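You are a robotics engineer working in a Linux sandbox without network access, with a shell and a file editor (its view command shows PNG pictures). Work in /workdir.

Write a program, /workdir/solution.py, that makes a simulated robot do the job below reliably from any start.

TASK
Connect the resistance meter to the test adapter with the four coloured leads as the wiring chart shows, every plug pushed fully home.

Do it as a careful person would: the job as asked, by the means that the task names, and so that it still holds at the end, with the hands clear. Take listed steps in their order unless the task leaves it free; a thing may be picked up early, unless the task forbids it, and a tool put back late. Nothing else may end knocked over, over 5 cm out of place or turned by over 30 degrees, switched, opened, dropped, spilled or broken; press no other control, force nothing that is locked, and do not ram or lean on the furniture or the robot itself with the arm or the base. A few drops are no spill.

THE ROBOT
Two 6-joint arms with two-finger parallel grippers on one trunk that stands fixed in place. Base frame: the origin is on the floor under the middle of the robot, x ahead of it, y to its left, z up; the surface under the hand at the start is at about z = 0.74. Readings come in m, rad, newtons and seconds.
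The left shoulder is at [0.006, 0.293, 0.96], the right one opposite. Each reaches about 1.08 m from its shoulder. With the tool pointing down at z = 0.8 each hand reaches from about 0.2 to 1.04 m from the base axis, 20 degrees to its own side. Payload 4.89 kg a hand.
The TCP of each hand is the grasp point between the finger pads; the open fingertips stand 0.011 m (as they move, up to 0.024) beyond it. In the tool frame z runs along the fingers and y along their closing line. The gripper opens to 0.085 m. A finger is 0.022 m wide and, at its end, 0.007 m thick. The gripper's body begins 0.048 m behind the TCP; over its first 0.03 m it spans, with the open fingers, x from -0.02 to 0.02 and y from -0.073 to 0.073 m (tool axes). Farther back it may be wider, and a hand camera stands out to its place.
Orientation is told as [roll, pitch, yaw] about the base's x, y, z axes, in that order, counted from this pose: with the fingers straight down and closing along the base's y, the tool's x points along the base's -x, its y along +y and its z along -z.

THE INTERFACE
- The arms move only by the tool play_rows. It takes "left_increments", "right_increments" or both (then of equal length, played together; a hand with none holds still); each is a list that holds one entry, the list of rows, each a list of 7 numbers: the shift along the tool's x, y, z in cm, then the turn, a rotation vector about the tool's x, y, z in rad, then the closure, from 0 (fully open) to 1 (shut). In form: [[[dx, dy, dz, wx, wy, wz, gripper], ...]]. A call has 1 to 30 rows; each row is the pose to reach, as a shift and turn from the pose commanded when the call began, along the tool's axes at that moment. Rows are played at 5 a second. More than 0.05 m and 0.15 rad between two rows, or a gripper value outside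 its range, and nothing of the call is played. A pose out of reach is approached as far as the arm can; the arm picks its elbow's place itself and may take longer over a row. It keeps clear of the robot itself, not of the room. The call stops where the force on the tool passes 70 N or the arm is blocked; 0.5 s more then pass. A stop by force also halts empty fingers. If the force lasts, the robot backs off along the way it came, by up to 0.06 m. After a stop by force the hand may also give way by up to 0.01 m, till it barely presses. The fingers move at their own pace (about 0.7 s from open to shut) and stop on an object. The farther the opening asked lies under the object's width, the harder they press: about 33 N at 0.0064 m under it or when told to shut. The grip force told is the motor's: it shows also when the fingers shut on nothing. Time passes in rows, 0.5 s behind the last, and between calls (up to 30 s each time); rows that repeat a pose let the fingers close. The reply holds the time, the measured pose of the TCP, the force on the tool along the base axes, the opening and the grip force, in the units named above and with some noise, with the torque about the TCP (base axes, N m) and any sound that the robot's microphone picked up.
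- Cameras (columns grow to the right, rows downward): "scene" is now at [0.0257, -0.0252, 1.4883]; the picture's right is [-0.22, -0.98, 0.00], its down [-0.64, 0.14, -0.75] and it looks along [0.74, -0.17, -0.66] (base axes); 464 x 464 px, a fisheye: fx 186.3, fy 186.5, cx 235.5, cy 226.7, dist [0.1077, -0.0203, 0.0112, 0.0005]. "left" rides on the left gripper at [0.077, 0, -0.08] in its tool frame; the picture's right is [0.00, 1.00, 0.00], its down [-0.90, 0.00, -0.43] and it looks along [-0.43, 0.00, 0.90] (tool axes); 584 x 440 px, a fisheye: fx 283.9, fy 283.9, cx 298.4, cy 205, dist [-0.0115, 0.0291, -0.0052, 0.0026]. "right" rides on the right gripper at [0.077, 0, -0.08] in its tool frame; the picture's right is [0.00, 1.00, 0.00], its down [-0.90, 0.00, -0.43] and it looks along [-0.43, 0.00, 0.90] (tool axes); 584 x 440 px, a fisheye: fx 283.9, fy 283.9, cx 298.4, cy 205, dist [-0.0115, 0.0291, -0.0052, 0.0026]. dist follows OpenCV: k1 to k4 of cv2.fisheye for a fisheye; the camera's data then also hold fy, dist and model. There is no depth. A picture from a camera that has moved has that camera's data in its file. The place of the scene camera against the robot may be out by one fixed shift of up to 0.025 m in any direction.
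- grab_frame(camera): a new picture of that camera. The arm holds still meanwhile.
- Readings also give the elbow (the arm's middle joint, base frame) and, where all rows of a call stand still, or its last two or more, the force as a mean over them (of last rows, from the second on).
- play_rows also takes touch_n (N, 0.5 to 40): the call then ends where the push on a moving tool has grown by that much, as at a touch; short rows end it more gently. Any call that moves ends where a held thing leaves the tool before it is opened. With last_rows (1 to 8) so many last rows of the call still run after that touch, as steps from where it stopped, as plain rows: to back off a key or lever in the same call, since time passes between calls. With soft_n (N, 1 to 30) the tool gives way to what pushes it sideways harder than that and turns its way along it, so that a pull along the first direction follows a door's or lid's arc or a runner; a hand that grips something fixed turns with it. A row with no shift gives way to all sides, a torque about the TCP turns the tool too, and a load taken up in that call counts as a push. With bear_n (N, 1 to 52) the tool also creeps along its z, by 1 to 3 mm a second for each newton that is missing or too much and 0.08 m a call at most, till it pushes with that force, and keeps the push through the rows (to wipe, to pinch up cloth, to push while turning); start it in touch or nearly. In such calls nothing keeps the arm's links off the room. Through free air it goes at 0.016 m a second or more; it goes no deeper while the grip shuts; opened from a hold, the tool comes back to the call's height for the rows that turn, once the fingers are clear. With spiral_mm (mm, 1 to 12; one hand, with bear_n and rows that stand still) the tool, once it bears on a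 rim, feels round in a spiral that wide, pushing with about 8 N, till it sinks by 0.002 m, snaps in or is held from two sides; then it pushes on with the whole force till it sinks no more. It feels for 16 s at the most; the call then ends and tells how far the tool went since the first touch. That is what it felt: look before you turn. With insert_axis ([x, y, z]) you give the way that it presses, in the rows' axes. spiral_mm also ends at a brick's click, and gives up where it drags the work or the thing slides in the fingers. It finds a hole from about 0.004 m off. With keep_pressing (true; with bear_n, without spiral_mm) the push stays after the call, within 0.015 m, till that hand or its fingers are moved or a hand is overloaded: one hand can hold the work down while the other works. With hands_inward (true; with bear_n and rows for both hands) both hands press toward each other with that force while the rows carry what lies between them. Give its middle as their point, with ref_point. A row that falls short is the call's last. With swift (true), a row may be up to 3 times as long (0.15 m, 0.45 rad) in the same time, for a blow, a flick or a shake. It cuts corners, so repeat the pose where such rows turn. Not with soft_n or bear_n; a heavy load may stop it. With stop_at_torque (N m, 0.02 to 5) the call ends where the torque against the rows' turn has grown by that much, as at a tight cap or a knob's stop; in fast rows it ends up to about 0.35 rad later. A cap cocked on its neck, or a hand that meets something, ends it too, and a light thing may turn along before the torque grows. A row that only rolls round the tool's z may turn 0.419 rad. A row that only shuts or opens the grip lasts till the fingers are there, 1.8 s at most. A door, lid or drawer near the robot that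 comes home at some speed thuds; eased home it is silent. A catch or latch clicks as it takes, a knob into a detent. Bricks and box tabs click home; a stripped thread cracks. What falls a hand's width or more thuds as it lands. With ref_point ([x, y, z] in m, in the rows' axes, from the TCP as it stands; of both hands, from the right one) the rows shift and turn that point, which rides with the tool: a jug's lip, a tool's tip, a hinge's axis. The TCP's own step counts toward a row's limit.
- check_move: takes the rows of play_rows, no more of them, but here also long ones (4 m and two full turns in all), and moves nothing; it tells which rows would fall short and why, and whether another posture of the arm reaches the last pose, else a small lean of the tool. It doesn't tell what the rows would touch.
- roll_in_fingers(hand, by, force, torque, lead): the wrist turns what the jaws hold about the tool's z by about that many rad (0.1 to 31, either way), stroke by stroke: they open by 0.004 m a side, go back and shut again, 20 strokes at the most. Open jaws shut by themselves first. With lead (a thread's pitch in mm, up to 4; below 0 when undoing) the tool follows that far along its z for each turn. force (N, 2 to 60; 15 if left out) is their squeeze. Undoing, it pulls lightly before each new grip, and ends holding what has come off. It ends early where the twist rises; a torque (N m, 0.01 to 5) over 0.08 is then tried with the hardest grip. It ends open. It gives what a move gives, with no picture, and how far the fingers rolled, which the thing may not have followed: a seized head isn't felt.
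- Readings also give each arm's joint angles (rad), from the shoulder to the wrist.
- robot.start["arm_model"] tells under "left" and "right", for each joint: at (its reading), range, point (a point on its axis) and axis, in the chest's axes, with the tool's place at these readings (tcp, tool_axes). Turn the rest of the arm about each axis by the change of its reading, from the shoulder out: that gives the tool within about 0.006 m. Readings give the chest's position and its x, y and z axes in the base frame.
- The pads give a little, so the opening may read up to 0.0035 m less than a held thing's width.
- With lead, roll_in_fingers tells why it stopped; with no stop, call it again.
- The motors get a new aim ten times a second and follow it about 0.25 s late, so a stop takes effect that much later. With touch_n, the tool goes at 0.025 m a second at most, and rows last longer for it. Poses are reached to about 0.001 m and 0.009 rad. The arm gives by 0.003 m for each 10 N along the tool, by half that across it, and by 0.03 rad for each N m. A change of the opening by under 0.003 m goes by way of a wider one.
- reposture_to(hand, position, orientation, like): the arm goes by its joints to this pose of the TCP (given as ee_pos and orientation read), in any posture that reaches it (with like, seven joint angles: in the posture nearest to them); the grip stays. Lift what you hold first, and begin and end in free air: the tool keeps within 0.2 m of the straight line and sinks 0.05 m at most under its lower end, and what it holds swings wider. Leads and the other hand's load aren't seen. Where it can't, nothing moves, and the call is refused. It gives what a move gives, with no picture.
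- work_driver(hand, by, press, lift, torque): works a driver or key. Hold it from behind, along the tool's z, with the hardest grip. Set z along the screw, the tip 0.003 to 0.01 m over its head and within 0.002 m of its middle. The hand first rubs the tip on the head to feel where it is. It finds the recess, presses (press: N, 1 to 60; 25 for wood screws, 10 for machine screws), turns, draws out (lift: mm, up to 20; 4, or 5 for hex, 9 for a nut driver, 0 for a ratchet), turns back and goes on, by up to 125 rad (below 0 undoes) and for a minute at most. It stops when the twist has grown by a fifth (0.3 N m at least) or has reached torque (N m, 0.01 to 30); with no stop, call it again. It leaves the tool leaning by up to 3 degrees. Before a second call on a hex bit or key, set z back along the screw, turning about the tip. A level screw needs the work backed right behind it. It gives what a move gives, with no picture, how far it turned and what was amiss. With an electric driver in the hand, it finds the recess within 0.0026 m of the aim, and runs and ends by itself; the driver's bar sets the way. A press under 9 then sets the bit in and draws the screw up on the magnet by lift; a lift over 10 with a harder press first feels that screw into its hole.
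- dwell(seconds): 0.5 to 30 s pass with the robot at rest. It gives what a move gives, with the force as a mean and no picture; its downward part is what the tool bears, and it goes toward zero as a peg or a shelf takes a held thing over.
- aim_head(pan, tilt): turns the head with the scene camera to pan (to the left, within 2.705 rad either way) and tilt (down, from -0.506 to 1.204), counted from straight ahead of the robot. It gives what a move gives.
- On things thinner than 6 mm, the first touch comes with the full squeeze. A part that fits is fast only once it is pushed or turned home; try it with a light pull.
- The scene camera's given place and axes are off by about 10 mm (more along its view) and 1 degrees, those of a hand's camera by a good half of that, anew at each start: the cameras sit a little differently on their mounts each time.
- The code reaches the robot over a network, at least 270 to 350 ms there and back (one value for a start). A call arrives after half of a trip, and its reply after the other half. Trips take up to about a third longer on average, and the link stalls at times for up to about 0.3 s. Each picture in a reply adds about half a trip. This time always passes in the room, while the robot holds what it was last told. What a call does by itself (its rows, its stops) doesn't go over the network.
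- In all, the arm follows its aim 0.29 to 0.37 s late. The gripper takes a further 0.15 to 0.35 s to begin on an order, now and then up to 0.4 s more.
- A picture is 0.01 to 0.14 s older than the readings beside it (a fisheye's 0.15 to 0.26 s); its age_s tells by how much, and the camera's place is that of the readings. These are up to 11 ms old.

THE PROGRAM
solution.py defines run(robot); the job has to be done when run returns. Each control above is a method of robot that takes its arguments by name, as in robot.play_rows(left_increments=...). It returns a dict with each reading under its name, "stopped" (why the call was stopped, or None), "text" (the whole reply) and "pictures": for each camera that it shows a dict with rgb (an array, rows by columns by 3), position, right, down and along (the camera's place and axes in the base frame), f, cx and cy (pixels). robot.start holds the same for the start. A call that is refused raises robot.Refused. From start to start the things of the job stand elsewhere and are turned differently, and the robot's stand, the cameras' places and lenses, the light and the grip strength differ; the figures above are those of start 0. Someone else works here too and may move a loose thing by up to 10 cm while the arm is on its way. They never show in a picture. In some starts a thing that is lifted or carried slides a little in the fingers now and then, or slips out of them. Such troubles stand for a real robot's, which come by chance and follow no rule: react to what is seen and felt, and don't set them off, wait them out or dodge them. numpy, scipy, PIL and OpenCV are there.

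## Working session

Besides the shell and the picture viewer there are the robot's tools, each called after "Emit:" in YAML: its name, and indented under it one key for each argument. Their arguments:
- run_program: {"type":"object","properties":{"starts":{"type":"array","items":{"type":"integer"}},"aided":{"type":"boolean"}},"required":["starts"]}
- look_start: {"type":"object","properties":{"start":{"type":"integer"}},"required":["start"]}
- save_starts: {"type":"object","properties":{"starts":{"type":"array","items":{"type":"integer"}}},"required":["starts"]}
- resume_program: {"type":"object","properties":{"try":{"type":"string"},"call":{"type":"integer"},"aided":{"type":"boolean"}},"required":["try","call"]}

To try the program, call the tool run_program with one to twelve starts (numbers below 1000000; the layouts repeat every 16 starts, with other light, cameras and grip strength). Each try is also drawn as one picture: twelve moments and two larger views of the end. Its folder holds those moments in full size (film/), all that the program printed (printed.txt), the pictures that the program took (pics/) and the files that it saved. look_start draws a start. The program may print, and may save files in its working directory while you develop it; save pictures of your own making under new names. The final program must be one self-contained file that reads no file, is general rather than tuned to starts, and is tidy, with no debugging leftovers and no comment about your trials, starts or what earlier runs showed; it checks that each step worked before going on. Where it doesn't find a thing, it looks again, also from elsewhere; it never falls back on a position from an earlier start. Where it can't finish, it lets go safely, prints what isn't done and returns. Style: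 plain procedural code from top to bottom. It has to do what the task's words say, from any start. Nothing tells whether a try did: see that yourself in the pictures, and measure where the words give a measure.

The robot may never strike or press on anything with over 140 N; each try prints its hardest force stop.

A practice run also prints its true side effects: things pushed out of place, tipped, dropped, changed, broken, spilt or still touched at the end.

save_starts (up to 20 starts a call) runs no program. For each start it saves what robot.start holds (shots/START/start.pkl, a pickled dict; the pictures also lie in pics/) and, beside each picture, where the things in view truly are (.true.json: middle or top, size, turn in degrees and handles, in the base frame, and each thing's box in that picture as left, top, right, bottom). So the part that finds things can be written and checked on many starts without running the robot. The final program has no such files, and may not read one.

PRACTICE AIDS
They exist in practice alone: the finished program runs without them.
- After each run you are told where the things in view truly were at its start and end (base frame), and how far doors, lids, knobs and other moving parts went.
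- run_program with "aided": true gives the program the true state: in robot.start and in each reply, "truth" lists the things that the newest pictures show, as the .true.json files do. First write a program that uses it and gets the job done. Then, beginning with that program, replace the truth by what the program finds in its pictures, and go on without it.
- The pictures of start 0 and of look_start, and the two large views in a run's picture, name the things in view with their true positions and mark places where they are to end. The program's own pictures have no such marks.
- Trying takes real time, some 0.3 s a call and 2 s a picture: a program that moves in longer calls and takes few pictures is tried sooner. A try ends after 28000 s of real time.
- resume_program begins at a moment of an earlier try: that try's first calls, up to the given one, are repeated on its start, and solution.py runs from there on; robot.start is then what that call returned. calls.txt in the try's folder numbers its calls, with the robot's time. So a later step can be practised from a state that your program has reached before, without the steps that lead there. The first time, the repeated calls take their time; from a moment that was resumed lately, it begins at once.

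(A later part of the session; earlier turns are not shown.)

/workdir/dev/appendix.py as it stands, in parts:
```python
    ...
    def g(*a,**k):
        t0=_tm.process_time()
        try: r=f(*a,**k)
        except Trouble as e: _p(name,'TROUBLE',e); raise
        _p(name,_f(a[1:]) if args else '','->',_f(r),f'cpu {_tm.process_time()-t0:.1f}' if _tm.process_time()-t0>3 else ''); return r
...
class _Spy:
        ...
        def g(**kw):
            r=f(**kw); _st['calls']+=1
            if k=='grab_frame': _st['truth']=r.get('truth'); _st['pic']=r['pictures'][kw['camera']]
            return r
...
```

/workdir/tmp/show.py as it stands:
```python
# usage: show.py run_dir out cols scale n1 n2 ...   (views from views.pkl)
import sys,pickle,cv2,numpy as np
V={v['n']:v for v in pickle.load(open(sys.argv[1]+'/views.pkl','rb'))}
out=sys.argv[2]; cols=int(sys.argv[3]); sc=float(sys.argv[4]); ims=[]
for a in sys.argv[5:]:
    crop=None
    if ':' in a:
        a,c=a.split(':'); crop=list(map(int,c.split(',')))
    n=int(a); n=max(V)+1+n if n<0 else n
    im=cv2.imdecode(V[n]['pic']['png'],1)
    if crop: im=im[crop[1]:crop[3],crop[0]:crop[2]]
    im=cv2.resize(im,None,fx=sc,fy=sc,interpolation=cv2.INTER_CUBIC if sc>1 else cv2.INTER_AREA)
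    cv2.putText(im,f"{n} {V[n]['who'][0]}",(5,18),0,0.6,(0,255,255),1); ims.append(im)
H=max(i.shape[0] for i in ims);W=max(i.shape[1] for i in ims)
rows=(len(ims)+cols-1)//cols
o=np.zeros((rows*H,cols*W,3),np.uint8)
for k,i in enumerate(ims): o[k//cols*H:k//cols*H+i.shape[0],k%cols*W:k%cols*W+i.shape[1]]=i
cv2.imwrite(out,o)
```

View /workdir/tmp/a.png

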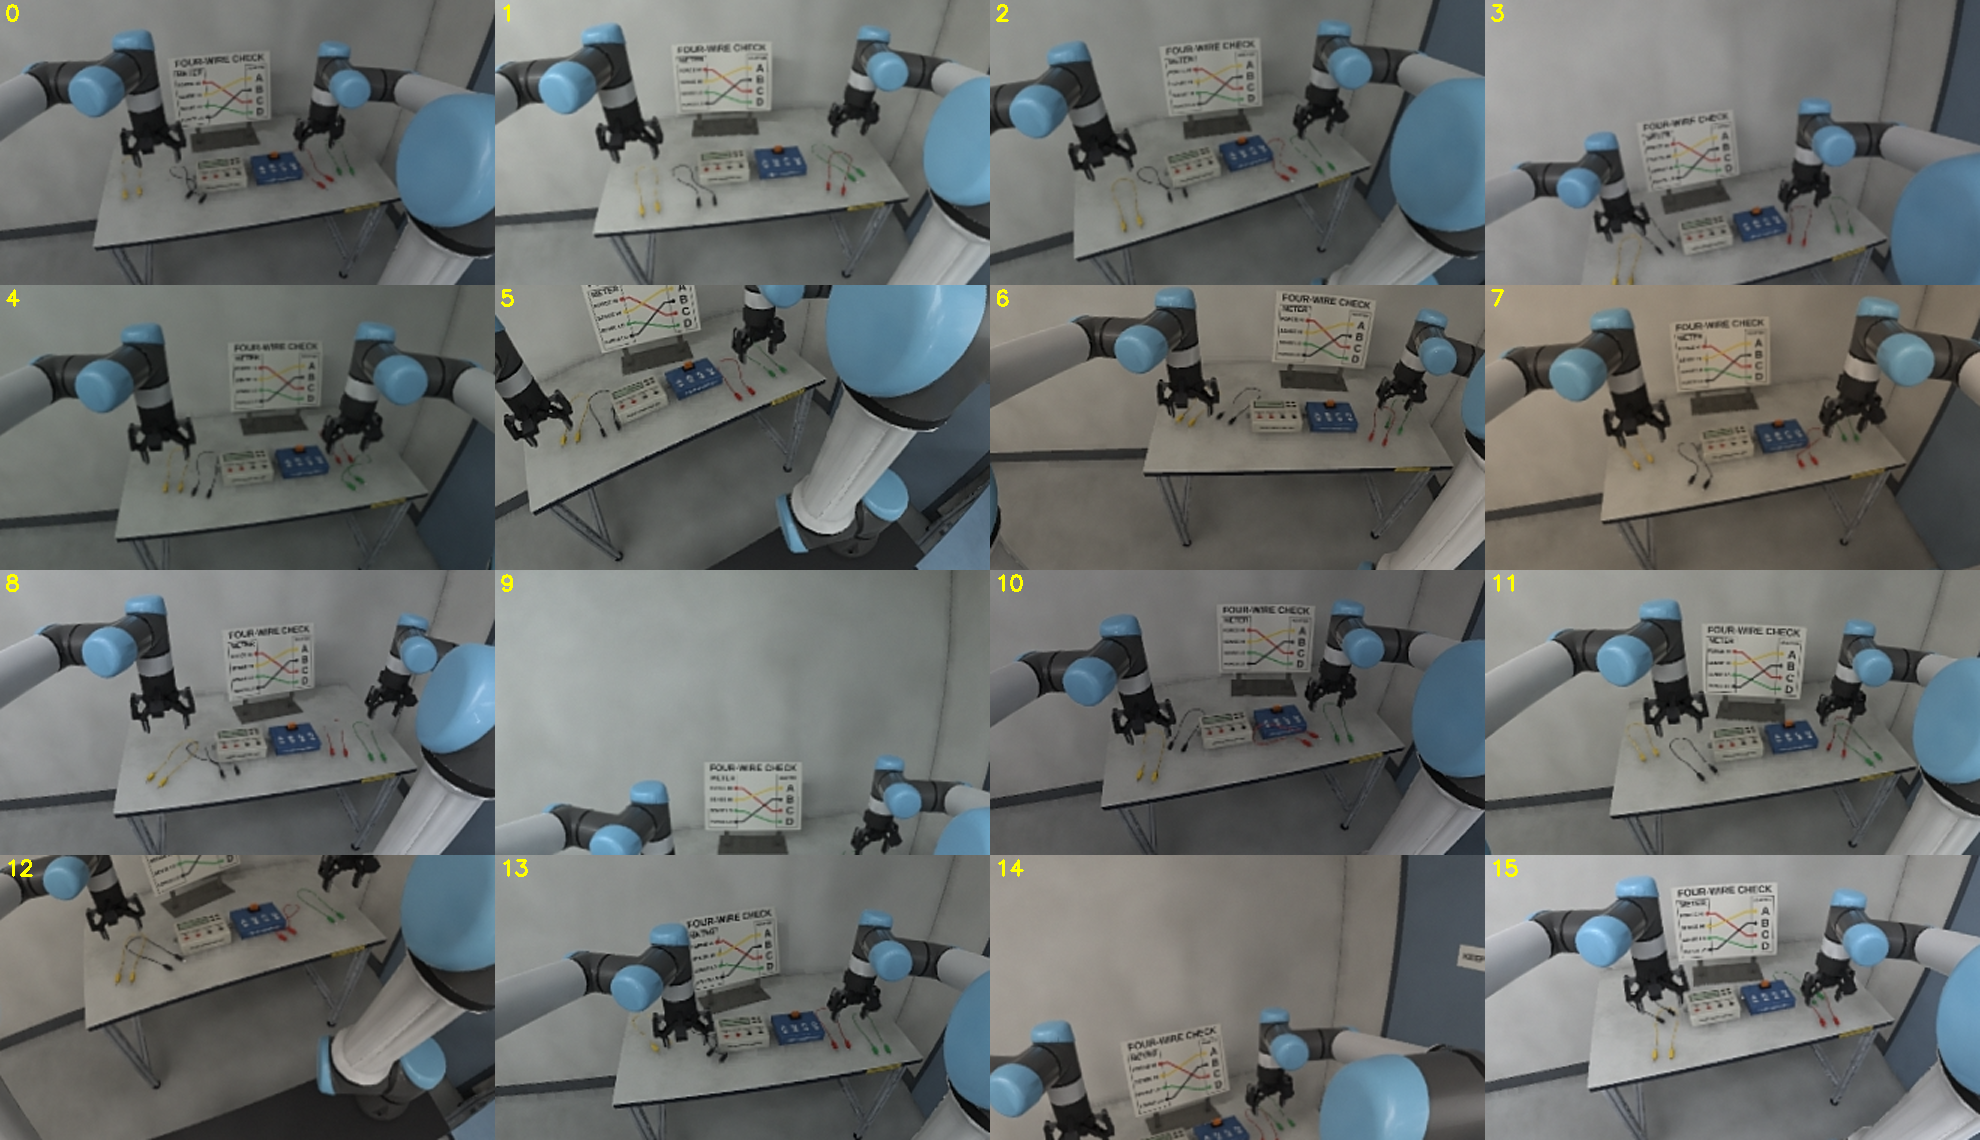

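```bash
cd /workdir; python3 tmp/show.py runs/009_start12 tmp/a.png 3 1.0 41 42 43 44 48 82; python3 tmp/show.py runs/009_start10 tmp/b.png 3 0.9 1 15 17 21 22 27; grep -v "   play" runs/009_start12/log.txt | awk -F'[][ ]+' '$2>320 && $2<400' | cut -c1-260
```

```text
[ 322.9 v41 c147]    view l rise_of 
[ 322.9 v41 c147] height_above_home ([ 805.2 -230.7  795.3], black) -> 0.0023 
[ 330.9 v41 c151] unplug (left, 3, 0.0015) -> None 
[ 332.3 v41 c152] free_spot  -> ([ 713.2 -353.9  766. ], rpy[ 0.  45.  97.3]) cpu 7.1
[ 350.4 v41 c156] lay_down (left, ([ 713.2 -353.9  766. ], rpy[ 0.  45.  97.3])) -> None 
[ 352.0 v41 c157] recover (3) -> None cpu 7.2
[ 352.0 v41 c157] ===== advance black 3 seated {6: 'red', 0: 'red'}
[ 362.3 v42 c160]    view r find_plug 
[ 366.3 v43 c162]    view r measure_plug 
[ 366.3 v43 c162] measure right <black [772.8 -64.4 746.7] a[-94. -34.   0.] m0.18> -> <black [771.9 -64.1 746.7] a[-94. -35.   0.] m0.12> true-belief [-0.6  0.7  0.3] tilt 90 vs 90 yaw 48.0 vs -160
[ 366.3 v43 c162] fetch (<black [771.9 -64.1 746.7] a[-94. -35.   0.] m0.12>, 3, .) -> False 
[ 373.8 v44 c164]    view r measure_plug 
[ 373.8 v44 c164] measure right <black [ 720.5 -353.5  746.7] a[-51. -86.   0.] m0.09> -> None true-belief [-2.2  0.4  2.3] tilt 83 vs 90 yaw -115.0 vs -120
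[ 380.2 v45 c166]    view r find_plug 
[ 384.3 v46 c168]    view r measure_plug 
[ 384.3 v46 c168] measure right <black [772.5 -64.4 746.7] a[-94. -33.   0.] m0.19> -> <black [771.7 -64.1 746.7] a[-94. -35.   0.] m0.13> true-belief [-0.5  0.7  0.3] tilt 90 vs 90 yaw 48.0 vs -160
[ 384.3 v46 c168] fetch (<black [771.7 -64.1 746.7] a[-94. -35.   0.] m0.13>, 3, .) -> False 
[ 384.3 v46 c168] recover (3) -> None 
[ 384.3 v46 c168] ===== advance black 3 seated {6: 'red', 0: 'red'}
[ 389.7 v47 c170]    view r find_plug 
[ 395.1 v48 c172]    view r measure_plug 
[ 395.1 v48 c172] measure right <black [ 720.9 -353.5  746.7] a[-51. -86.   0.] m0.09> -> None true-belief [-2.6  0.4  2.3] tilt 83 vs 90 yaw -115.0 vs -120
```

View /workdir/tmp/a.png

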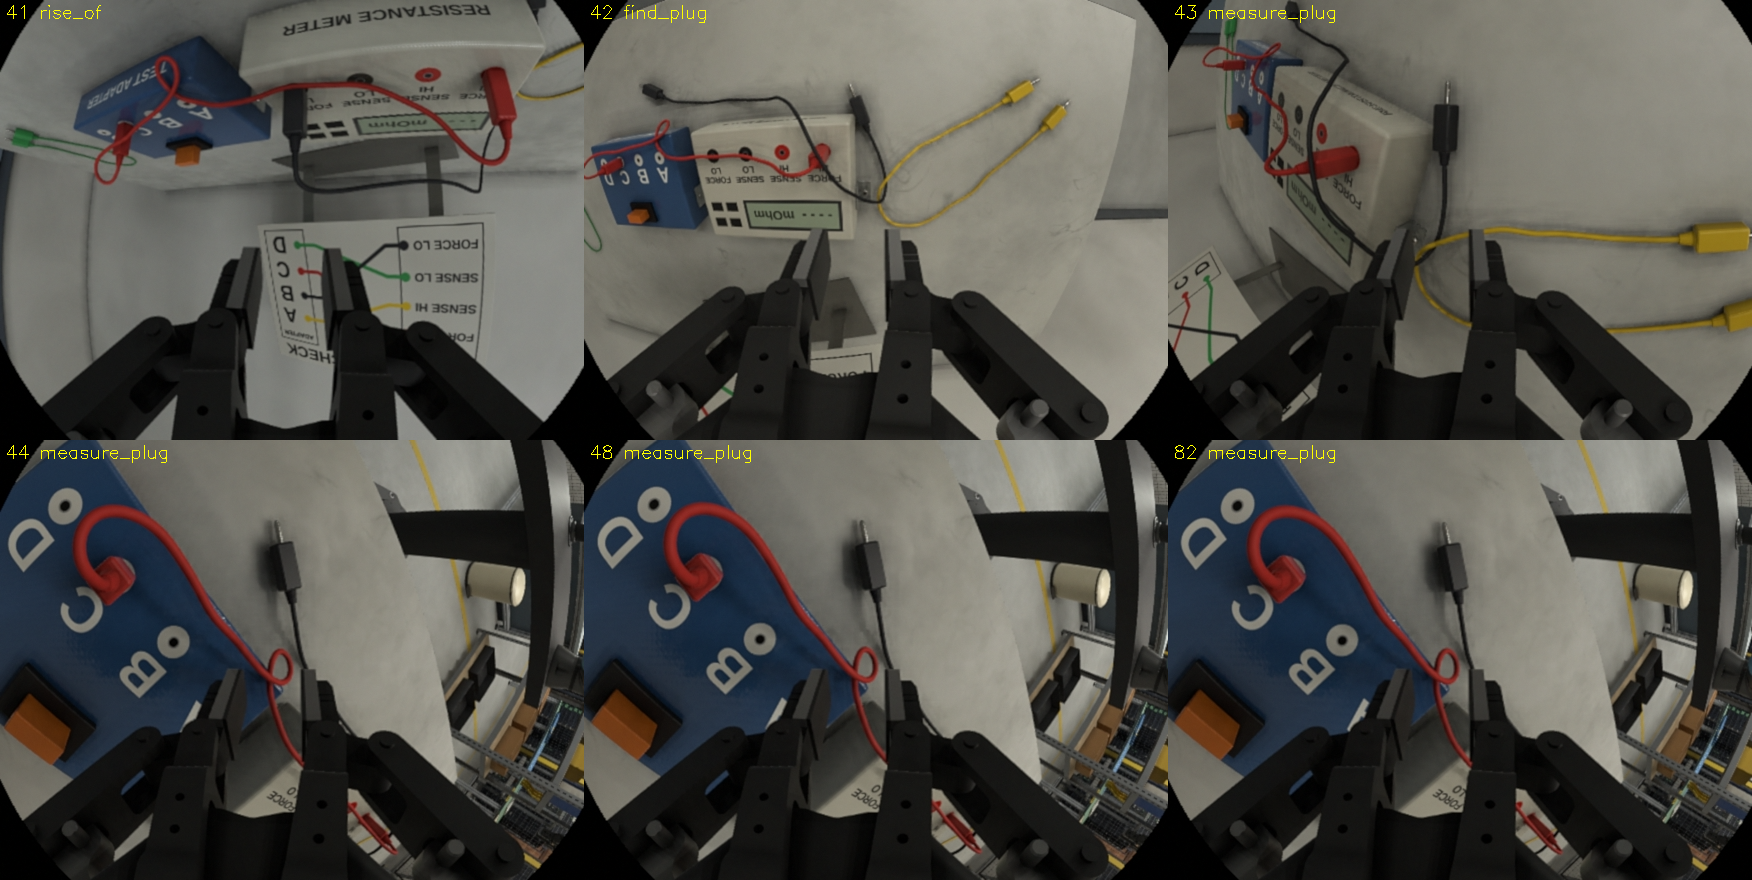

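View /workdir/tmp/b.png

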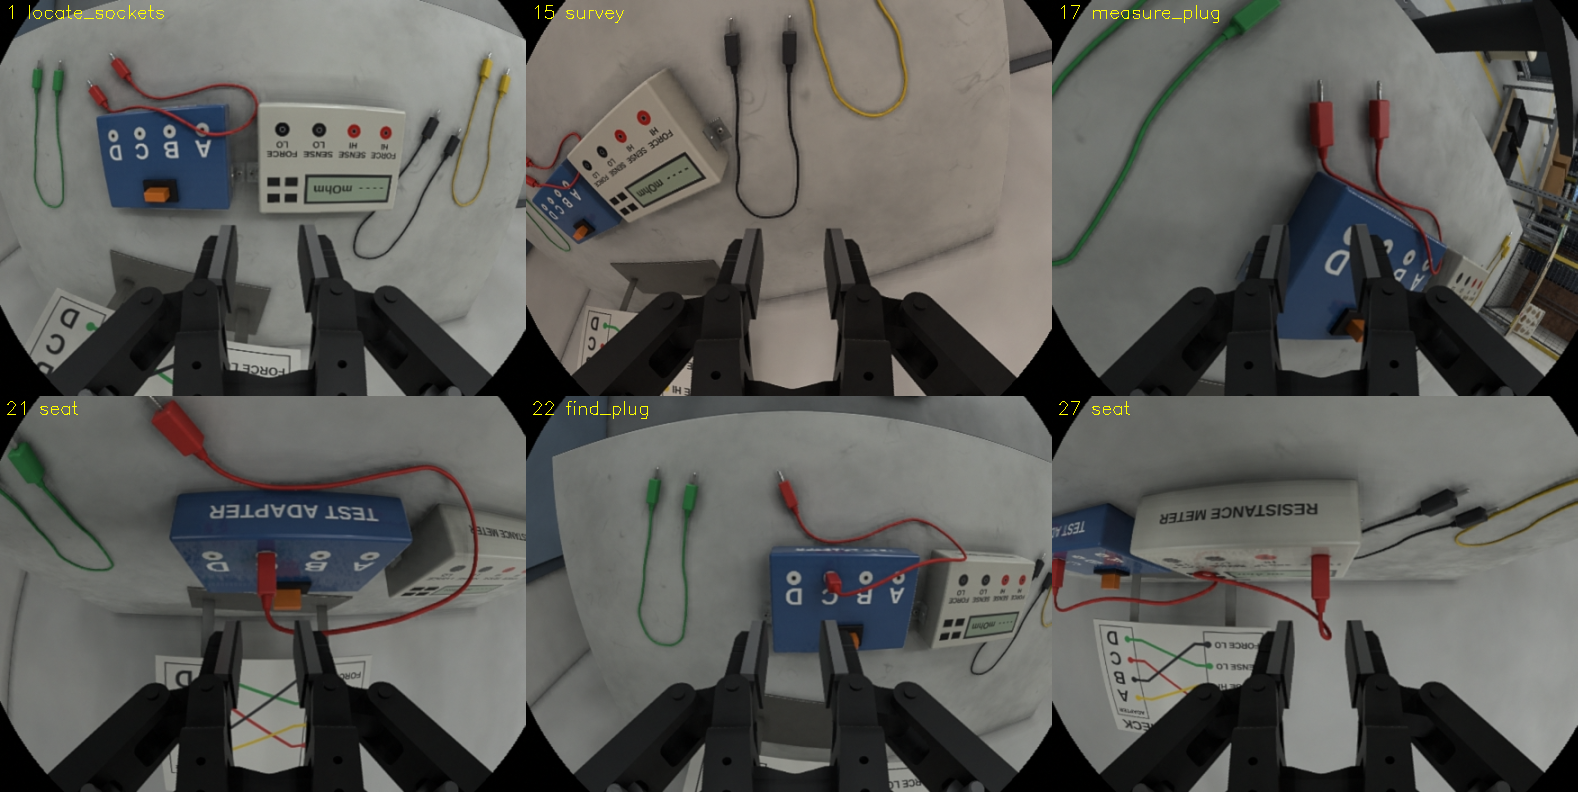

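```bash
cd /workdir; awk '/v53 c/,/v56 c/' runs/009_start2/log.txt | tail -n +6 | cut -c1-250 | head -30; python3 - <<'E'
import re,glob,numpy as np
np.set_printoptions(precision=1,suppress=True,linewidth=200)
for run in sorted(glob.glob('runs/009*')):
    L=open(run+'/log.txt').read().split('\n')
    out=[]
    for i,l in enumerate(L):
        if 'HELD' in l:
            def pos(l):
                m=re.search(r'\(\[(.*?)\], rpy\[(.*?)\]\) err \[(.*?)\] \[(.*?)\]',l); return [np.array(g.split(),float) for g in m.groups()]
            j=i-1
            while 'play' not in L[j]: j-=1
            p0=pos(L[j]); k=i+1
            while 'push_home' not in L[k]: k+=1
            if 'True' not in L[k]: continue
            p1=pos(L[k-1]); sp=any('spiral' in x for x in L[i:k])
            h=re.search(r'\(a,s,n\) \[(.*?)\]',l).group(1)
            print(run[-7:],L[k].split('push_home')[1].split('->')[0],'sp' if sp else '  ','pitch',p0[1][1],'err0',p0[2],p0[3],'moved',(p1[0]+p1[2]-p0[0])[:2],'held',h)
E
```

```text
[ 473.0 v53 c202]    play r 2 {} ([ 666.8 -461.1  768.2], rpy[ 0.  35.9 43.3]) err [ 0.2  0.8 -0.3] [-6.2  7.  -1.1] F [0.8, -0.1, 0.4] gap 0.014  
[ 473.0 v53 c202] pick (right, <red [ 657.8 -469.6  749.3] a[-73. -69.   2.] m0.01>, ([ 666.8 -461.1  768.2], rpy[ 0.  35.9 43.3]), 0.0300) -> None 
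[ 481.0 v53 c203]    play r 30 {} ([735.6 -99.4 933.3], rpy[ -0.  -54.6  -0. ]) err [ 3.  -0.5  0.1] [ 3.6 12.   1.2] F [0.2, -0.5, 0.0] gap 0.014  
[ 483.0 v53 c204]    play r 5 {} ([785.6 -99.4 851.3], rpy[ -0.  -54.6  -0. ]) err [ 0.9 -0.4  0.5] [2.3 5.  5.2] F [-0.5, 0.1, -0.3] gap 0.014  
[ 483.0 v53 c204] bring_over (right, 0) -> None 
[ 483.0 v54 c205]    view r push_home HELD true-belief(a,s,n) [-0.2  0.  -2.1] tilt 3 believed 0
[ 486.2 v54 c206]    play r 11 {'touch_n': 6.0} ([785.6 -99.4 832.3], rpy[ -0.  -54.6  -0. ]) err [ 1.1 -0.4  9.6] [ 2.  -0.1  6.4] F [-0.4, 0.3, 1.9] gap 0.014 row 8 (right hand): touch 
[ 494.4 v54 c207]    play r 3 spiral ([786.7 -99.8 841.9], rpy[  0.4 -54.6  -0.6]) err [ -4.4   0.1 -12.9] [ -7.8 -21.1   5.4] F [-0.1, 0.4, 2.7] gap 0.014 row 3 (right hand): it sank and bears again, or is held from two sides ['the right tool went s
[ 496.9 v54 c208]    play r 19 {'touch_n': 20.0} ([782.3 -99.7 793. ], rpy[  1.3 -55.8  -1.2]) err [-0.2  0.1 35.9] [ 0.  -5.  -0.1] F [0.8, 1.6, 3.2] gap 0.014 row 8 (right hand): touch 
[ 496.9 v54 c208] push_home (right, 0) -> False 
[ 499.0 v54 c209]    play r 1 {} ([782.1 -99.6 853.9], rpy[  1.3 -56.1  -1.2]) err [ 0.9 -1.3 -0.8] [-0. -0.  0.] F [-0.2, -0.2, -0.2] gap 0.014  
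[ 502.5 v54 c210]    play r 12 {} ([763.6 -94.4 855.3], rpy[ -0.  -54.6  -0. ]) err [ 1.7 -0.4  0.4] [-0.4  5.  -1.7] F [-0.4, -0.5, -0.1] gap 0.014  
[ 505.4 v54 c211]    play r 12 {'touch_n': 2.5} ([763.6 -94.4 835.3], rpy[ -0.  -54.6  -0. ]) err [0.7 0.7 6.4] [-1.6  4.  -1.2] F [1.1, 0.1, 0.8] gap 0.014 row 10 (right hand): touch 
[ 510.9 v54 c212]    play r 21 {'touch_n': 8.0} ([785.6 -99.4 842.4], rpy[  0.  -54.6  -0. ]) err [ 0.8 -0.2 -0.8] [ 2. -0.  0.] F [0.1, -0.6, 2.2] gap 0.014  
[ 512.1 v54 c213]    play r 1 {} ([785.6 -99.4 844.4], rpy[  0.  -54.6  -0. ]) err [ 0.5 -0.1 -1.4] [-0.  2. -0.] F [-0.2, 0.1, 0.6] gap 0.014  
[ 512.1 v54 c213] sweep (right, 0, 1) -> None 
[ 512.1 v55 c214]    view r push_home HELD true-belief(a,s,n) [-0.5 -0.9 -1.3] tilt 3 believed 0
[ 514.7 v55 c215]    play r 8 {'touch_n': 6.0} ([785.6 -99.4 832.3], rpy[  0.  -54.6  -0. ]) err [ 0.1 -0.2  9.3] [ 0.6 -7.   1.1] F [0.3, -0.9, 0.9] gap 0.014 row 5 (right hand): touch 
[ 520.3 v55 c216]    play r 3 spiral ([785.7 -99.6 841.6], rpy[  0.1 -55.   -0.1]) err [ -3.2  -0.1 -12.7] [ -9.8 -16.1   5.5] F [0.6, 0.6, 1.1] gap 0.014 row 3 (right hand): it sank and bears again, or is held from two sides ['the right tool went si
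[ 522.8 v55 c217]    play r 19 {'touch_n': 20.0} ([782.5 -99.7 792.9], rpy[  1.1 -55.9  -0.7]) err [-0.5 -0.1 35.6] [  1.5 -10.1   4.8] F [0.5, -0.1, 3.1] gap 0.014 row 8 (right hand): touch 
[ 522.8 v55 c217] push_home (right, 0) -> False 
[ 524.0 v55 c218]    play r 1 {} ([782.  -99.8 853.5], rpy[  1.4 -56.5  -1.2]) err [0.4 1.3 0.1] [-4.  10.1 -6.5] F [0.0, -1.1, 0.1] gap 0.014  
[ 527.1 v55 c219]    play r 10 {} ([807.6 -94.4 855.3], rpy[  0.  -54.6  -0. ]) err [ 0.6 -0.3  0.3] [ 0.9  7.  -2.9] F [-0.2, -0.1, -1.3] gap 0.014  
[ 530.0 v55 c220]    play r 12 {'touch_n': 2.5} ([807.6 -94.4 835.3], rpy[  0.  -54.6  -0. ]) err [0.8 0.7 6.9] [-0.7  5.  -4.1] F [0.6, 0.5, 1.2] gap 0.014 row 10 (right hand): touch 
[ 534.3 v55 c221]    play r 15 {'touch_n': 8.0} ([785.6 -99.4 842.9], rpy[  0.  -54.6  -0. ]) err [ 0.8  0.3 -0.2] [-0.7  7.  -4.1] F [-0.1, 0.3, -0.6] gap 0.014  
[ 535.5 v55 c222]    play r 1 {} ([785.6 -99.4 844.9], rpy[  0.  -54.6  -0. ]) err [-0.  -0.4 -0.2] [-0.7  7.  -4.1] F [0.4, 0.3, -0.2] gap 0.014  
[ 535.5 v55 c222] sweep (right, 0, -1) -> None 
[ 535.5 v56 c223]    view r push_home HELD true-belief(a,s,n) [-0.4 -0.1 -1.8] tilt 3 believed 0
_start0  (right, 3)  sp pitch -54.8 err0 [ 0.5 -0.8  3. ] [ 0.9  0.8 -2.9] moved [-1.3  0.1] held 0.  0.3 0.7
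_start0  (right, 5)     pitch -45.2 err0 [ 0.4 -1.1 -0.3] [ 2.   4.8 -5. ] moved [ 1.7 -0.2] held -8.3  0.2  2.7
_start0  (left, 1)  sp pitch -55.0 err0 [-1.4 -0.2  0. ] [ 7.  -1.2  0. ] moved [-1.   0.2] held -1.9  0.4  0.1
_start0  (right, 4)  sp pitch -44.9 err0 [-1.3  1.6 -0.8] [-6.1 15.8 -2.1] moved [-1.1 -0.5] held -0.  -0.1  0.8
_start0  (right, 7)  sp pitch -55.3 err0 [ 0.2  0.7 -0. ] [-0.9 -5.2  2.8] moved [-0.9 -1.1] held 0.3 0.7 0.5
_start0  (right, 2)     pitch -45.4 err0 [-0.4 -1.4  1. ] [-4.6  6.5  6.4] moved [ 0.2 -0.3] held  0.4 -0.2  0. 
_start0  (right, 6)     pitch -44.2 err0 [ 0.5 -0.3  0.5] [-3.5 18.8 -3.6] moved [ 1.1 -0.6] held -0.2  0.5  1.7
_start0  (right, 0)     pitch -55.0 err0 [-2.7  0.5 -0.8] [-4.   2.1  0. ] moved [-1.6  0.3] held -0.6  0.6 -1.2
_start0  (right, 5)     pitch -44.4 err0 [ 1.1  1.9 -0.4] [-7. 11.  0.] moved [ 0.  -0.1] held -0.2  0.4  0.1
_start0  (right, 3)  sp pitch -45.2 err0 [ 1.3  0.5 -1.4] [5.8 4.8 2.8] moved [ 0.4 -0.2] held -0.3  0.7  1.2
start10  (right, 6)     pitch -45.1 err0 [-0.8  0.6 -0.9] [-5.   0.9  0. ] moved [-1.6 -0.6] held -0.4  0.1 -1.2
start10  (right, 0)     pitch -55.2 err0 [ 1.2 -0.2 -1.4] [-0.  -6.2  0. ] moved [0.8 0. ] held -0.6  0.2  1. 
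start10  (left, 3)  sp pitch -55.2 err0 [-0.7 -1.1  0.2] [ 2.1  0.8 -3.4] moved [-0.4 -0.6] held -0.4  0.3  1.2
start10  (left, 3)     pitch -44.8 err0 [-0.2  0.8 -0.2] [-4.3 -1.   0.7] moved [-0.6 -0.1] held -1.4  0.3 -0.2
start10  (right, 5)     pitch -54.3 err0 [ 0.9 -1.4  0.1] [ 2.6  1.8 -1.8] moved [ 0.5 -0.2] held -0.5 -0.1  0.6
start10  (left, 1)  sp pitch -44.5 err0 [-0.9 -0.5 -0.7] [ 9.8 10.7  2.8] moved [-0.2  0.6] held -0.4  0.3  0.4
start10  (right, 4)  sp pitch -44.4 err0 [-0.1  1.8  0.2] [-3.  18.7  0. ] moved [0.6 0.3] held -0.5 -0.3  0.3
start10  (right, 7)     pitch -44.4 err0 [ 0.9  0.8 -0.9] [-1.4 10.8 -1.4] moved [ 0.6 -0.6] held -1.2 -0.6  0.3
start10  (right, 2)     pitch -53.8 err0 [ 0.6  1.4 -0.9] [ 2.  18.1 -0. ] moved [-0.4  0.5] held -0.6  0.2 -1.2
start12  (right, 6)     pitch -45.1 err0 [-0.3  1.3  0.4] [-3.5 -0.2 -3.5] moved [-0.5 -0.1] held  0.1 -0.1  0.7
start12  (right, 0)     pitch -54.4 err0 [-0.2  1.2  0.4] [-5.2 15.7 -2.3] moved [ 0.4 -0.1] held 0.4 0.5 1. 
start12  (left, 3)  sp pitch -44.9 err0 [0.5 2.4 0.4] [-1.1  4.8 -2.1] moved [-0.7 -0.7] held -0.1 -0.3 -0.6
start12  (left, 3)     pitch -43.7 err0 [ 0.1  0.7 -0.5] [-2.  0.  0.] moved [-0.7 -0.4] held -0.7 -0.1 -1. 
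start12  (left, 3)     pitch -44.4 err0 [-0.3 -0.8 -0.9] [5.7 2.  0.7] moved [-0.7 -0.3] held -0.6  0.3 -0.3
start12  (right, 3)     pitch -45.2 err0 [-0.9 -0.4 -0.3] [ 3.3 -0.2 -0.7] moved [-0.2 -0.1] held  1.1 -0.1  0.7
start12  (right, 3)     pitch -44.2 err0 [-0.1  0.5  0.2] [-4.9  3.   2.2] moved [-0.7 -0.2] held  0.6 -0.1  0.4
start12  (right, 1)     pitch -44.5 err0 [-0.1  0.9  0.6] [-0.9  3.8  2.1] moved [-0.5 -0.3] held -1.  -0.2  0.3
start15  (right, 7)     pitch -44.7 err0 [-1.1  0.4 -0.6] [ 1.5 -1.7  3.5] moved [-1.   0.1] held -0.4  0.4 -0.7
start15  (right, 2)  sp pitch -55.1 err0 [ 3.6  0.  -0.4] [7.5 0.8 1.7] moved [-0.8  0.6] held -0.9  0.5  0.3
start15  (right, 6)     pitch -44.9 err0 [ 1.2 -0.1 -0.2] [-1.3  2.8 -6.4] moved [0.9 0. ] held -0.8 -0.6  0.8
start15  (right, 0)     pitch -54.2 err0 [ 3.2 -0.7 -0.7] [ 4.6 13.8  1.2] moved [1.  0.3] held -0.3 -0.5  0.7
start15  (left, 3)     pitch -55.1 err0 [-1.2  0.3  2.6] [-2.4 -1.2  1.1] moved [0.4 0.2] held -1.   0.3  0.7
start15  (right, 5)     pitch -44.8 err0 [ 1.3  0.3 -0.5] [-3.5 -0.2 -3.5] moved [ 0.5 -0.1] held 0.1 0.  0.5
start15  (right, 5)     pitch -44.1 err0 [ 0.4  0.6 -1.2] [-4.9  4.   2.2] moved [-0.5 -0.2] held -0.5  0.3 -1.4
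start15  (right, 5)     pitch -45.1 err0 [-0.4  0.3  0.2] [ 0.  -4.2  0. ] moved [0.7 0.4] held -0.6 -0.4  1.2
start15  (right, 5)  sp pitch -45.0 err0 [-0.1  0.5 -0.5] [ 0.1 -1.   2.1] moved [-0.2  0.6] held -0.4  0.2 -0.6
start15  (right, 5)  sp pitch -44.8 err0 [0.6 0.6 0.5] [ 3.   4.6 -0. ] moved [-0.1  0.2] held -0.4 -0.   1.1
start15  (right, 5)     pitch -44.3 err0 [ 0.5 -0.3  0.1] [ 3.6  2.  -1.4] moved [-0.2  0.1] held  0.2 -0.6 -0.1
start15  (right, 5)     pitch -44.5 err0 [-0.3 -0.8  1.2] [ 4.8  2.  -4.3] moved [-0.5  0.2] held  0.2 -0.3 -0.1
_start2  (right, 3)     pitch -55.1 err0 [-0.5  0.3 -0.1] [-5.2 -1.2 -5.7] moved [0.2 0.3] held -0.5 -0.3 -0.2
_start2  (right, 5)  sp pitch -55.1 err0 [ 0.4  0.4 -0.5] [-4.5 -3.   1.7] moved [2.6 0.2] held -0.1 -0.8  2.6
_start2  (left, 1)  sp pitch -45.1 err0 [-1.9  0.5  0.7] [4.4 0.8 1.4] moved [-0.9  0.2] held -0.7  0.1 -0.2
_start2  (right, 4)  sp pitch -43.9 err0 [-1.2  0.3  1.8] [-2.  16.8  0. ] moved [-0.4  0.4] held  0.2 -0.  -0.5
_start2  (right, 7)     pitch -44.1 err0 [ 0.5  0.2 -0.1] [ 0.2 12.8 -2.9] moved [ 1.  -0.3] held -0.6  0.1  0.4
_start2  (right, 2)     pitch -44.4 err0 [ 0.8  0.7 -0.7] [-1.5 15.8  3.6] moved [0.8 0.5] held -0.5  0.   0.2
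_start2  (right, 6)  sp pitch -54.0 err0 [-1.  -0.6 -0.6] [-2.  24.8  0. ] moved [-0.6 -0.1] held -0.5 -0.7 -0.5
_start2  (right, 6)     pitch -44.5 err0 [ 0.4  0.6 -0.3] [ 2.1  4.  -5. ] moved [-0.2  0. ] held -0.3 -0.4 -0.6
_start2  (right, 0)  sp pitch -44.9 err0 [-0.9 -0.4 -0.5] [ 1.4 -3.2  1.4] moved [-4.  1.] held  1.  -0.1 -2.8
_start9  (left, 3)  sp pitch -55.2 err0 [-2.1 -1.4  1.9] [ 2.5 -6.3  1.7] moved [0.4 0.5] held 0.1 0.7 2.4
_start9  (right, 5)  sp pitch -44.8 err0 [3.1 3.1 5.4] [-1.5 -5.2  3.5] moved [-0.6  1.3] held -0.2 -0.5 -0.3
_start9  (right, 5)     pitch -44.2 err0 [-1.3 -0.6 -0.8] [ 3.5  5.  -3.6] moved [-0.3  0.2] held  0.8 -0.4 -0.8
_start9  (left, 1)  sp pitch -55.1 err0 [-3.1 -0.4  2.4] [ 5.4 -5.3 -1.1] moved [-1.6  1. ] held -0.3  0.5  0.3
_start9  (right, 4)  sp pitch -44.8 err0 [-2.9 -1.4 -1.8] [-0.1 -4.2  4.9] moved [-0.5  0.3] held  0.8 -0.3  0.9
_start9  (right, 6)     pitch -44.5 err0 [ 0.7 -0.4 -1.5] [-2.  10.8  0. ] moved [0.3 0.5] held  0.  -0.2 -0.2
_start9  (right, 0)  sp pitch -54.2 err0 [ 5.1 -2.2  0.5] [ 0.3 12.8  5.3] moved [-0.6  1.9] held  0.5 -0.6  0.2
_start9  (right, 7)  sp pitch -54.4 err0 [ 4.3 -1.4 -0.2] [ 3.   7.7 -9.4] moved [-0.4  0.6] held 0.7 0.1 0.1
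_start9  (right, 2)     pitch -44.4 err0 [ 3.3 -0.2 -1.8] [ 5.6 16.8 -1.5] moved [1.  0.9] held -0.4 -0.1 -0.3
```

```bash
cd /workdir; cat runs/00[6-9]*/log.txt | grep spiral | sed 's/.*gap [0-9.]* //' | sed 's/[0-9]\.[0-9]*/N/g' | sort | uniq -c | cut -c1-330; cat runs/00[89]*/log.txt | grep spiral | grep -v snap | sed 's/.*rpy\[\([^]]*\)\]) err \(\[[^]]*\]\).*gap [0-9.]* /\1 \2/' | cut -c1-220
```

```text
      2  ['the right tool went since the first touch: [-N, -N, -N]']
      1  ['the right tool went since the first touch: [-N, -N, N]']
      1  ['the right tool went since the first touch: [-N, N, -N]']
      1  ['the right tool went since the first touch: [N, -N, -N]']
      1  ['the right tool went since the first touch: [N, N, -N]']
      1  ['the right tool went since the first touch: [N, N, N]']
      2 row 3 (left hand): it sank and bears again, or is held from two sides ['the left tool went since the first touch: [-N, -N, -N]', 'heard: snap']
      5 row 3 (left hand): it sank and bears again, or is held from two sides ['the left tool went since the first touch: [N, N, -N]', 'heard: snap']
      1 row 3 (right hand): it sank and bears again, or is held from two sides ['the right tool went since the first touch: [-N, -N, -N]', 'heard: snap']
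      4 row 3 (right hand): it sank and bears again, or is held from two sides ['the right tool went since the first touch: [-N, -N, -N]']
      8 row 3 (right hand): it sank and bears again, or is held from two sides ['the right tool went since the first touch: [-N, N, -N]', 'heard: snap']
      6 row 3 (right hand): it sank and bears again, or is held from two sides ['the right tool went since the first touch: [-N, N, -N]']
      3 row 3 (right hand): it sank and bears again, or is held from two sides ['the right tool went since the first touch: [N, -N, -N]', 'heard: snap']
      2 row 3 (right hand): it sank and bears again, or is held from two sides ['the right tool went since the first touch: [N, N, -N]', 'heard: snap']
      1 row 3 (right hand): it sank and bears again, or is held from two sides ['the right tool went since the first touch: [N, N, -N]']
      1 stopped in row 3 (left hand): it sank and bears again, or is held from two sides; the commanded pose is now the measured one ['the left tool went since the first touch: [-N, -N, -N]']
     11 stopped in row 3 (right hand): it sank and bears again, or is held from two sides; the commanded pose is now the measured one ['the right tool went since the first touch: [-N, -N, -N]', 'heard: snap']
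      2 stopped in row 3 (right hand): it sank and bears again, or is held from two sides; the commanded pose is now the measured one ['the right tool went since the first touch: [-N, -N, -N]']
      7 stopped in row 3 (right hand): it sank and bears again, or is held from two sides; the commanded pose is now the measured one ['the right tool went since the first touch: [-N, N, -N]', 'heard: snap']
      8 stopped in row 3 (right hand): it sank and bears again, or is held from two sides; the commanded pose is now the measured one ['the right tool went since the first touch: [-N, N, -N]']
      2 stopped in row 3 (right hand): it sank and bears again, or is held from two sides; the commanded pose is now the measured one ['the right tool went since the first touch: [N, -N, -N]', 'heard: snap']
      3 stopped in row 3 (right hand): it sank and bears again, or is held from two sides; the commanded pose is now the measured one ['the right tool went since the first touch: [N, -N, -N]']
      2 stopped in row 3 (right hand): it sank and bears again, or is held from two sides; the commanded pose is now the measured one ['the right tool went since the first touch: [N, N, -N]', 'heard: snap']
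      4 stopped in row 3 (right hand): it sank and bears again, or is held from two sides; the commanded pose is now the measured one ['the right tool went since the first touch: [N, N, -N]']
 -0.1 -55.6  -0.1 [ -2.2  -0.9 -12.3]stopped in row 3 (left hand): it sank and bears again, or is held from two sides; the commanded pose is now the measured one ['the left tool went since the first touch: [-0.0015, -0.0
  0.1 -45.    0.1 [  2.2   0.6 -12.3]stopped in row 3 (right hand): it sank and bears again, or is held from two sides; the commanded pose is now the measured one ['the right tool went since the first touch: [0.0023, 0.0
 -0.1 -43.5   0.1 [  1.5  -0.4 -10.4]stopped in row 3 (right hand): it sank and bears again, or is held from two sides; the commanded pose is now the measured one ['the right tool went since the first touch: [0.0018, -0.
 -0.2 -54.9  -0.1 [  1.5  -0.7 -13.4]stopped in row 3 (right hand): it sank and bears again, or is held from two sides; the commanded pose is now the measured one ['the right tool went since the first touch: [0.0014, -0.
 -0.3 -54.9  -0.1 [  0.8  -0.2 -13. ]stopped in row 3 (right hand): it sank and bears again, or is held from two sides; the commanded pose is now the measured one ['the right tool went since the first touch: [0.0012, -0.
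  0.2 -44.3  -0.1 [  2.    0.1 -10.6]stopped in row 3 (right hand): it sank and bears again, or is held from two sides; the commanded pose is now the measured one ['the right tool went since the first touch: [0.0023, 0.0
  0.  -55.4   0.1 [ -0.2   0.4 -11.9]stopped in row 3 (right hand): it sank and bears again, or is held from two sides; the commanded pose is now the measured one ['the right tool went since the first touch: [0.0004, 0.0
 -0.4 -45.5   0.4 [ -3.4  -2.3 -12.2]stopped in row 3 (right hand): it sank and bears again, or is held from two sides; the commanded pose is now the measured one ['the right tool went since the first touch: [-0.0034, -0
 -0.2 -45.    0.3 [ -3.1   0.3 -12.2]stopped in row 3 (right hand): it sank and bears again, or is held from two sides; the commanded pose is now the measured one ['the right tool went since the first touch: [-0.003, 0.0
  0.2 -44.   -0.4 [ -2.6  -1.1 -12. ]stopped in row 3 (right hand): it sank and bears again, or is held from two sides; the commanded pose is now the measured one ['the right tool went since the first touch: [-0.0016, -0
  0.1 -55.5  -0.1 [ -3.8   0.9 -11.8]stopped in row 3 (right hand): it sank and bears again, or is held from two sides; the commanded pose is now the measured one ['the right tool went since the first touch: [-0.0031, 0.
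  0.  -53.9  -0.1 [-6.2  1.2 -8.3]stopped in row 3 (right hand): it sank and bears again, or is held from two sides; the commanded pose is now the measured one ['the right tool went since the first touch: [-0.0059, 0.001
 -0.1 -54.3   0.3 [-4.   1.8 -9.9]stopped in row 3 (right hand): it sank and bears again, or is held from two sides; the commanded pose is now the measured one ['the right tool went since the first touch: [-0.0037, 0.001
  0.1 -54.6  -0.1 [ -4.9   2.2 -10.5]stopped in row 3 (right hand): it sank and bears again, or is held from two sides; the commanded pose is now the measured one ['the right tool went since the first touch: [-0.0049, 0.
  0.  -44.1   0.3 [-6.1 -0.5 -0.2] ['the right tool went since the first touch: [-0.006, -0.0008, 0.0]']
  0.  -53.9  -0.5 [  0.7   2.7 -15.3]row 3 (right hand): it sank and bears again, or is held from two sides ['the right tool went since the first touch: [0.001, 0.0026, -0.0147]']
  0.3 -55.3  -0.4 [ -2.6   0.3 -11.1]row 3 (right hand): it sank and bears again, or is held from two sides ['the right tool went since the first touch: [-0.0029, -0.0001, -0.0111]']
  0.3 -54.7   0.  [-1.9  0.4 -9.8]row 3 (right hand): it sank and bears again, or is held from two sides ['the right tool went since the first touch: [-0.0011, 0.0004, -0.0058]']
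  0.  -54.7   0.  [ -2.4  -0.2 -10.6]row 3 (right hand): it sank and bears again, or is held from two sides ['the right tool went since the first touch: [-0.0021, -0.0002, -0.0102]']
 -0.3 -44.9   0.2 [-0.7 -3.  -0.5] ['the right tool went since the first touch: [-0.0014, -0.003, -0.0008]']
 -0.4 -44.8  -0.3 [-1.4 -0.7 -0.9] ['the right tool went since the first touch: [-0.002, -0.0008, -0.0012]']
  0.2 -44.8   0.1 [-1.1  1.  -0.5] ['the right tool went since the first touch: [-0.0019, 0.001, -0.0006]']
  0.3 -45.7  -0.2 [-0.1  1.8 -0.5] ['the right tool went since the first touch: [0.0001, 0.0015, -0.0004]']
 -0.1 -45.4   0.2 [0.9 0.5 0.3] ['the right tool went since the first touch: [0.0008, 0.0001, 0.0001]']
 -0.1 -54.8  -0.2 [-0.7  0.8 -6.9]row 3 (right hand): it sank and bears again, or is held from two sides ['the right tool went since the first touch: [-0.0008, 0.0008, -0.0049]']
  0.5 -54.9  -0.5 [-1.   0.6 -4. ]row 3 (right hand): it sank and bears again, or is held from two sides ['the right tool went since the first touch: [-0.0006, 0.0002, -0.0026]']
  0.  -54.8  -0.2 [-1.1 -0.3 -6.8]row 3 (right hand): it sank and bears again, or is held from two sides ['the right tool went since the first touch: [-0.0008, -0.0002, -0.0049]']
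  0.4 -54.6  -0.6 [ -4.4   0.1 -12.9]row 3 (right hand): it sank and bears again, or is held from two sides ['the right tool went since the first touch: [-0.0046, 0.0, -0.0127]']
  0.1 -55.   -0.1 [ -3.2  -0.1 -12.7]row 3 (right hand): it sank and bears again, or is held from two sides ['the right tool went since the first touch: [-0.0034, 0.0, -0.0124]']
 -0.2 -54.1   0.4 [ -3.3   0.2 -12.8]row 3 (right hand): it sank and bears again, or is held from two sides ['the right tool went since the first touch: [-0.0033, 0.0, -0.0126]']
  0.4 -45.9  -0.3 [ -2.3  -1.9 -15.4]row 3 (right hand): it sank and bears again, or is held from two sides ['the right tool went since the first touch: [-0.0025, -0.0019, -0.0153]']
```

```bash
cd /workdir; cat tmp/mkhome.py tmp/c9.py; cat > tmp/c10.py <<'E'
import re,sys,pickle,numpy as np
for run in sys.argv[1:]:
    V={v['n']:v for v in pickle.load(open(run+'/views.pkl','rb'))}
    out=[]
    for l in open(run+'/log.txt'):
        m=re.match(r'\[ *[\d.]+ v(\d+) c\d+\] height_above_home \(\[(.*?)\], (\w+)\) -> (\S+)',l)
        if not m: continue
        v=V[int(m.group(1))]; p=np.array(m.group(2).split(),float)/1000
        T=[t for t in v['truth'] or [] if t['name']==m.group(3)+' plug' and np.linalg.norm(np.array(t['centre'][:2])-p[:2])<0.008]
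        tr=(T[0]['centre'][2]-(0.809 if p[2]>0.79 else 0.799))*1000 if T else np.nan
        r=float(m.group(4))*1000
        if abs(r-tr)>1.0 or tr>1 or np.isnan(tr): out.append(f"v{m.group(1)}{v['who'][0][0]}:{m.group(3)[0]} {r:.1f}/{tr:.0f}")
        else: out.append('.')
    print(run[-7:],' '.join(out))
E
python3 tmp/c10.py runs/009*
```

```text
exec(open('/workdir/dev/lib.py').read())
out=[]
for run in sys.argv[1:]:
    prev={}
    for d in L(run+'/views.pkl'):
        if d['held'] is not None or not d['seated']: continue
        y=d['pic']['position'][1]
        if d['who'][0]=='seat' or (d['who'][0]=='plug_in' and d['seated']!=prev): ss=[min(d['seated'],key=lambda s:abs(d['sockets'][s][1]-y))]
        elif d['who'][0]=='heights_in':
            a=np.array(d['pic']['along']); p=np.array(d['pic']['position']); yy=p[1]+a[1]*(0.805-p[0])/a[0]
            ss=[s for s in d['seated'] if abs(d['sockets'][s][1]-yy)<0.1]
        else: ss=[]
        prev=dict(d['seated'])
        for s in ss:
            T=[t for t in d['truth'] if t['name']==d['seated'][s]+' plug']
            if not T: continue
            t=min(T,key=lambda t:np.linalg.norm(t['centre']-d['sockets'][s]))
            out.append((run[-10:],d,s,round((t['centre'][2]-(0.809 if s<4 else 0.799))*1000)))
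pickle.dump(out,open('/workdir/tmp/home.pkl','wb')); print(len(out))
exec(open('/workdir/dev/lib.py').read())
H=[]
for run,d,s,r in L('/workdir/tmp/home.pkl'):
    pic=dict(d['pic']); pic['rgb']=cv2.imdecode(pic['png'],1)[:,:,::-1].copy(); v=full(make_view(pic,d['mount']),d['grey'])
    H.append((d['who'][0] in ('seat','plug_in'),d['seated'][s],height_above_home(v,d['sockets'][s],d['seated'][s])*1000,r))
for w in (True,False):
    for c in COLOURS: print(w,c,' '.join(f"{x:.1f}"+(f"[{r}]" if r else '') for a,b,x,r in H if a==w and b==c))
for run in ('008_start0','008_start1','008_start2','008_start9'):
    for d in L('/workdir/runs/'+run+'/views.pkl'):
        if d['who'][0]=='survey':
            pic=dict(d['pic']); pic['rgb']=cv2.imdecode(pic['png'],1)[:,:,::-1].copy(); v=full(make_view(pic,d['mount']),d['grey'])
            if d['n']>=14: print(run,d['n'],crossings(v,0.74))
_start0 . . . v41s:y 1.1/0 . . . . . . . v62i:b inf/0 v63r:b 2.6/0 v64r:b inf/0 . v66i:b 3.3/0 . . . v85s:b inf/0 . . . . . v103i:b 14.0/0 . v105i:y 1.5/0 v106r:y 1.4/0 v106r:b inf/0 . . .
start10 . . v33s:b 2.3/2 v34r:b 2.8/2 v35r:b 2.7/2 . . . v52s:y 1.1/0 . . . . . . . v62i:b 3.2/0 . . .
start12 . . v31s:b 2.1/1 v32r:b 2.8/1 v33r:b 3.0/1 v35s:b 2.5/2 v36r:b 3.2/2 v37r:b 3.2/2 v39s:b 1.5/1 v40r:b 2.0/1 v41r:b 2.3/1 v101s:b 3.7/3 v102r:b 4.1/3 v103r:b 4.1/3 . v112s:y 4.1/3 v113r:y 3.7/3 v114r:y 6.7/3
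start15 . . v30s:r 0.5/-1 . . v46s:b 2.8/2 v47r:b 2.7/2 v48r:b 3.8/2 v51s:b 3.2/3 v52r:b 4.1/3 v53r:b 4.3/3 v60s:b 4.3/2 v61r:b 3.3/2 v62r:b 3.3/2 v65s:b 3.9/3 v66r:b 3.3/3 v67r:b 3.3/3 v73s:b 3.9/3 v74r:b 4.2/3 v75r:b 4.6/3 v77s:b 3.0/2 v78r:b 3.5/2 v79r:b 2.8/2 v81s:b 3.2/3 v82r:b 3.8/3 v83r:b 4.4/3
_start2 . . . . . . v47s:r 3.4/3 v48r:r 4.5/3 v49r:r 3.6/3 . . . . . v61i:b inf/0 . . v63i:b 1.9/0 . v64r:r 1.4/0 .
_start9 . v27s:b 3.5/3 v28r:b 3.4/3 v29r:b inf/3 v31s:b 1.1/0 . . . v51s:r 2.5/0 . . . . . v61i:g 1.3/0 v61i:b inf/0 . . v63i:b 5.6/0 . v64r:r 1.7/0 v65r:r 1.4/0 .
```

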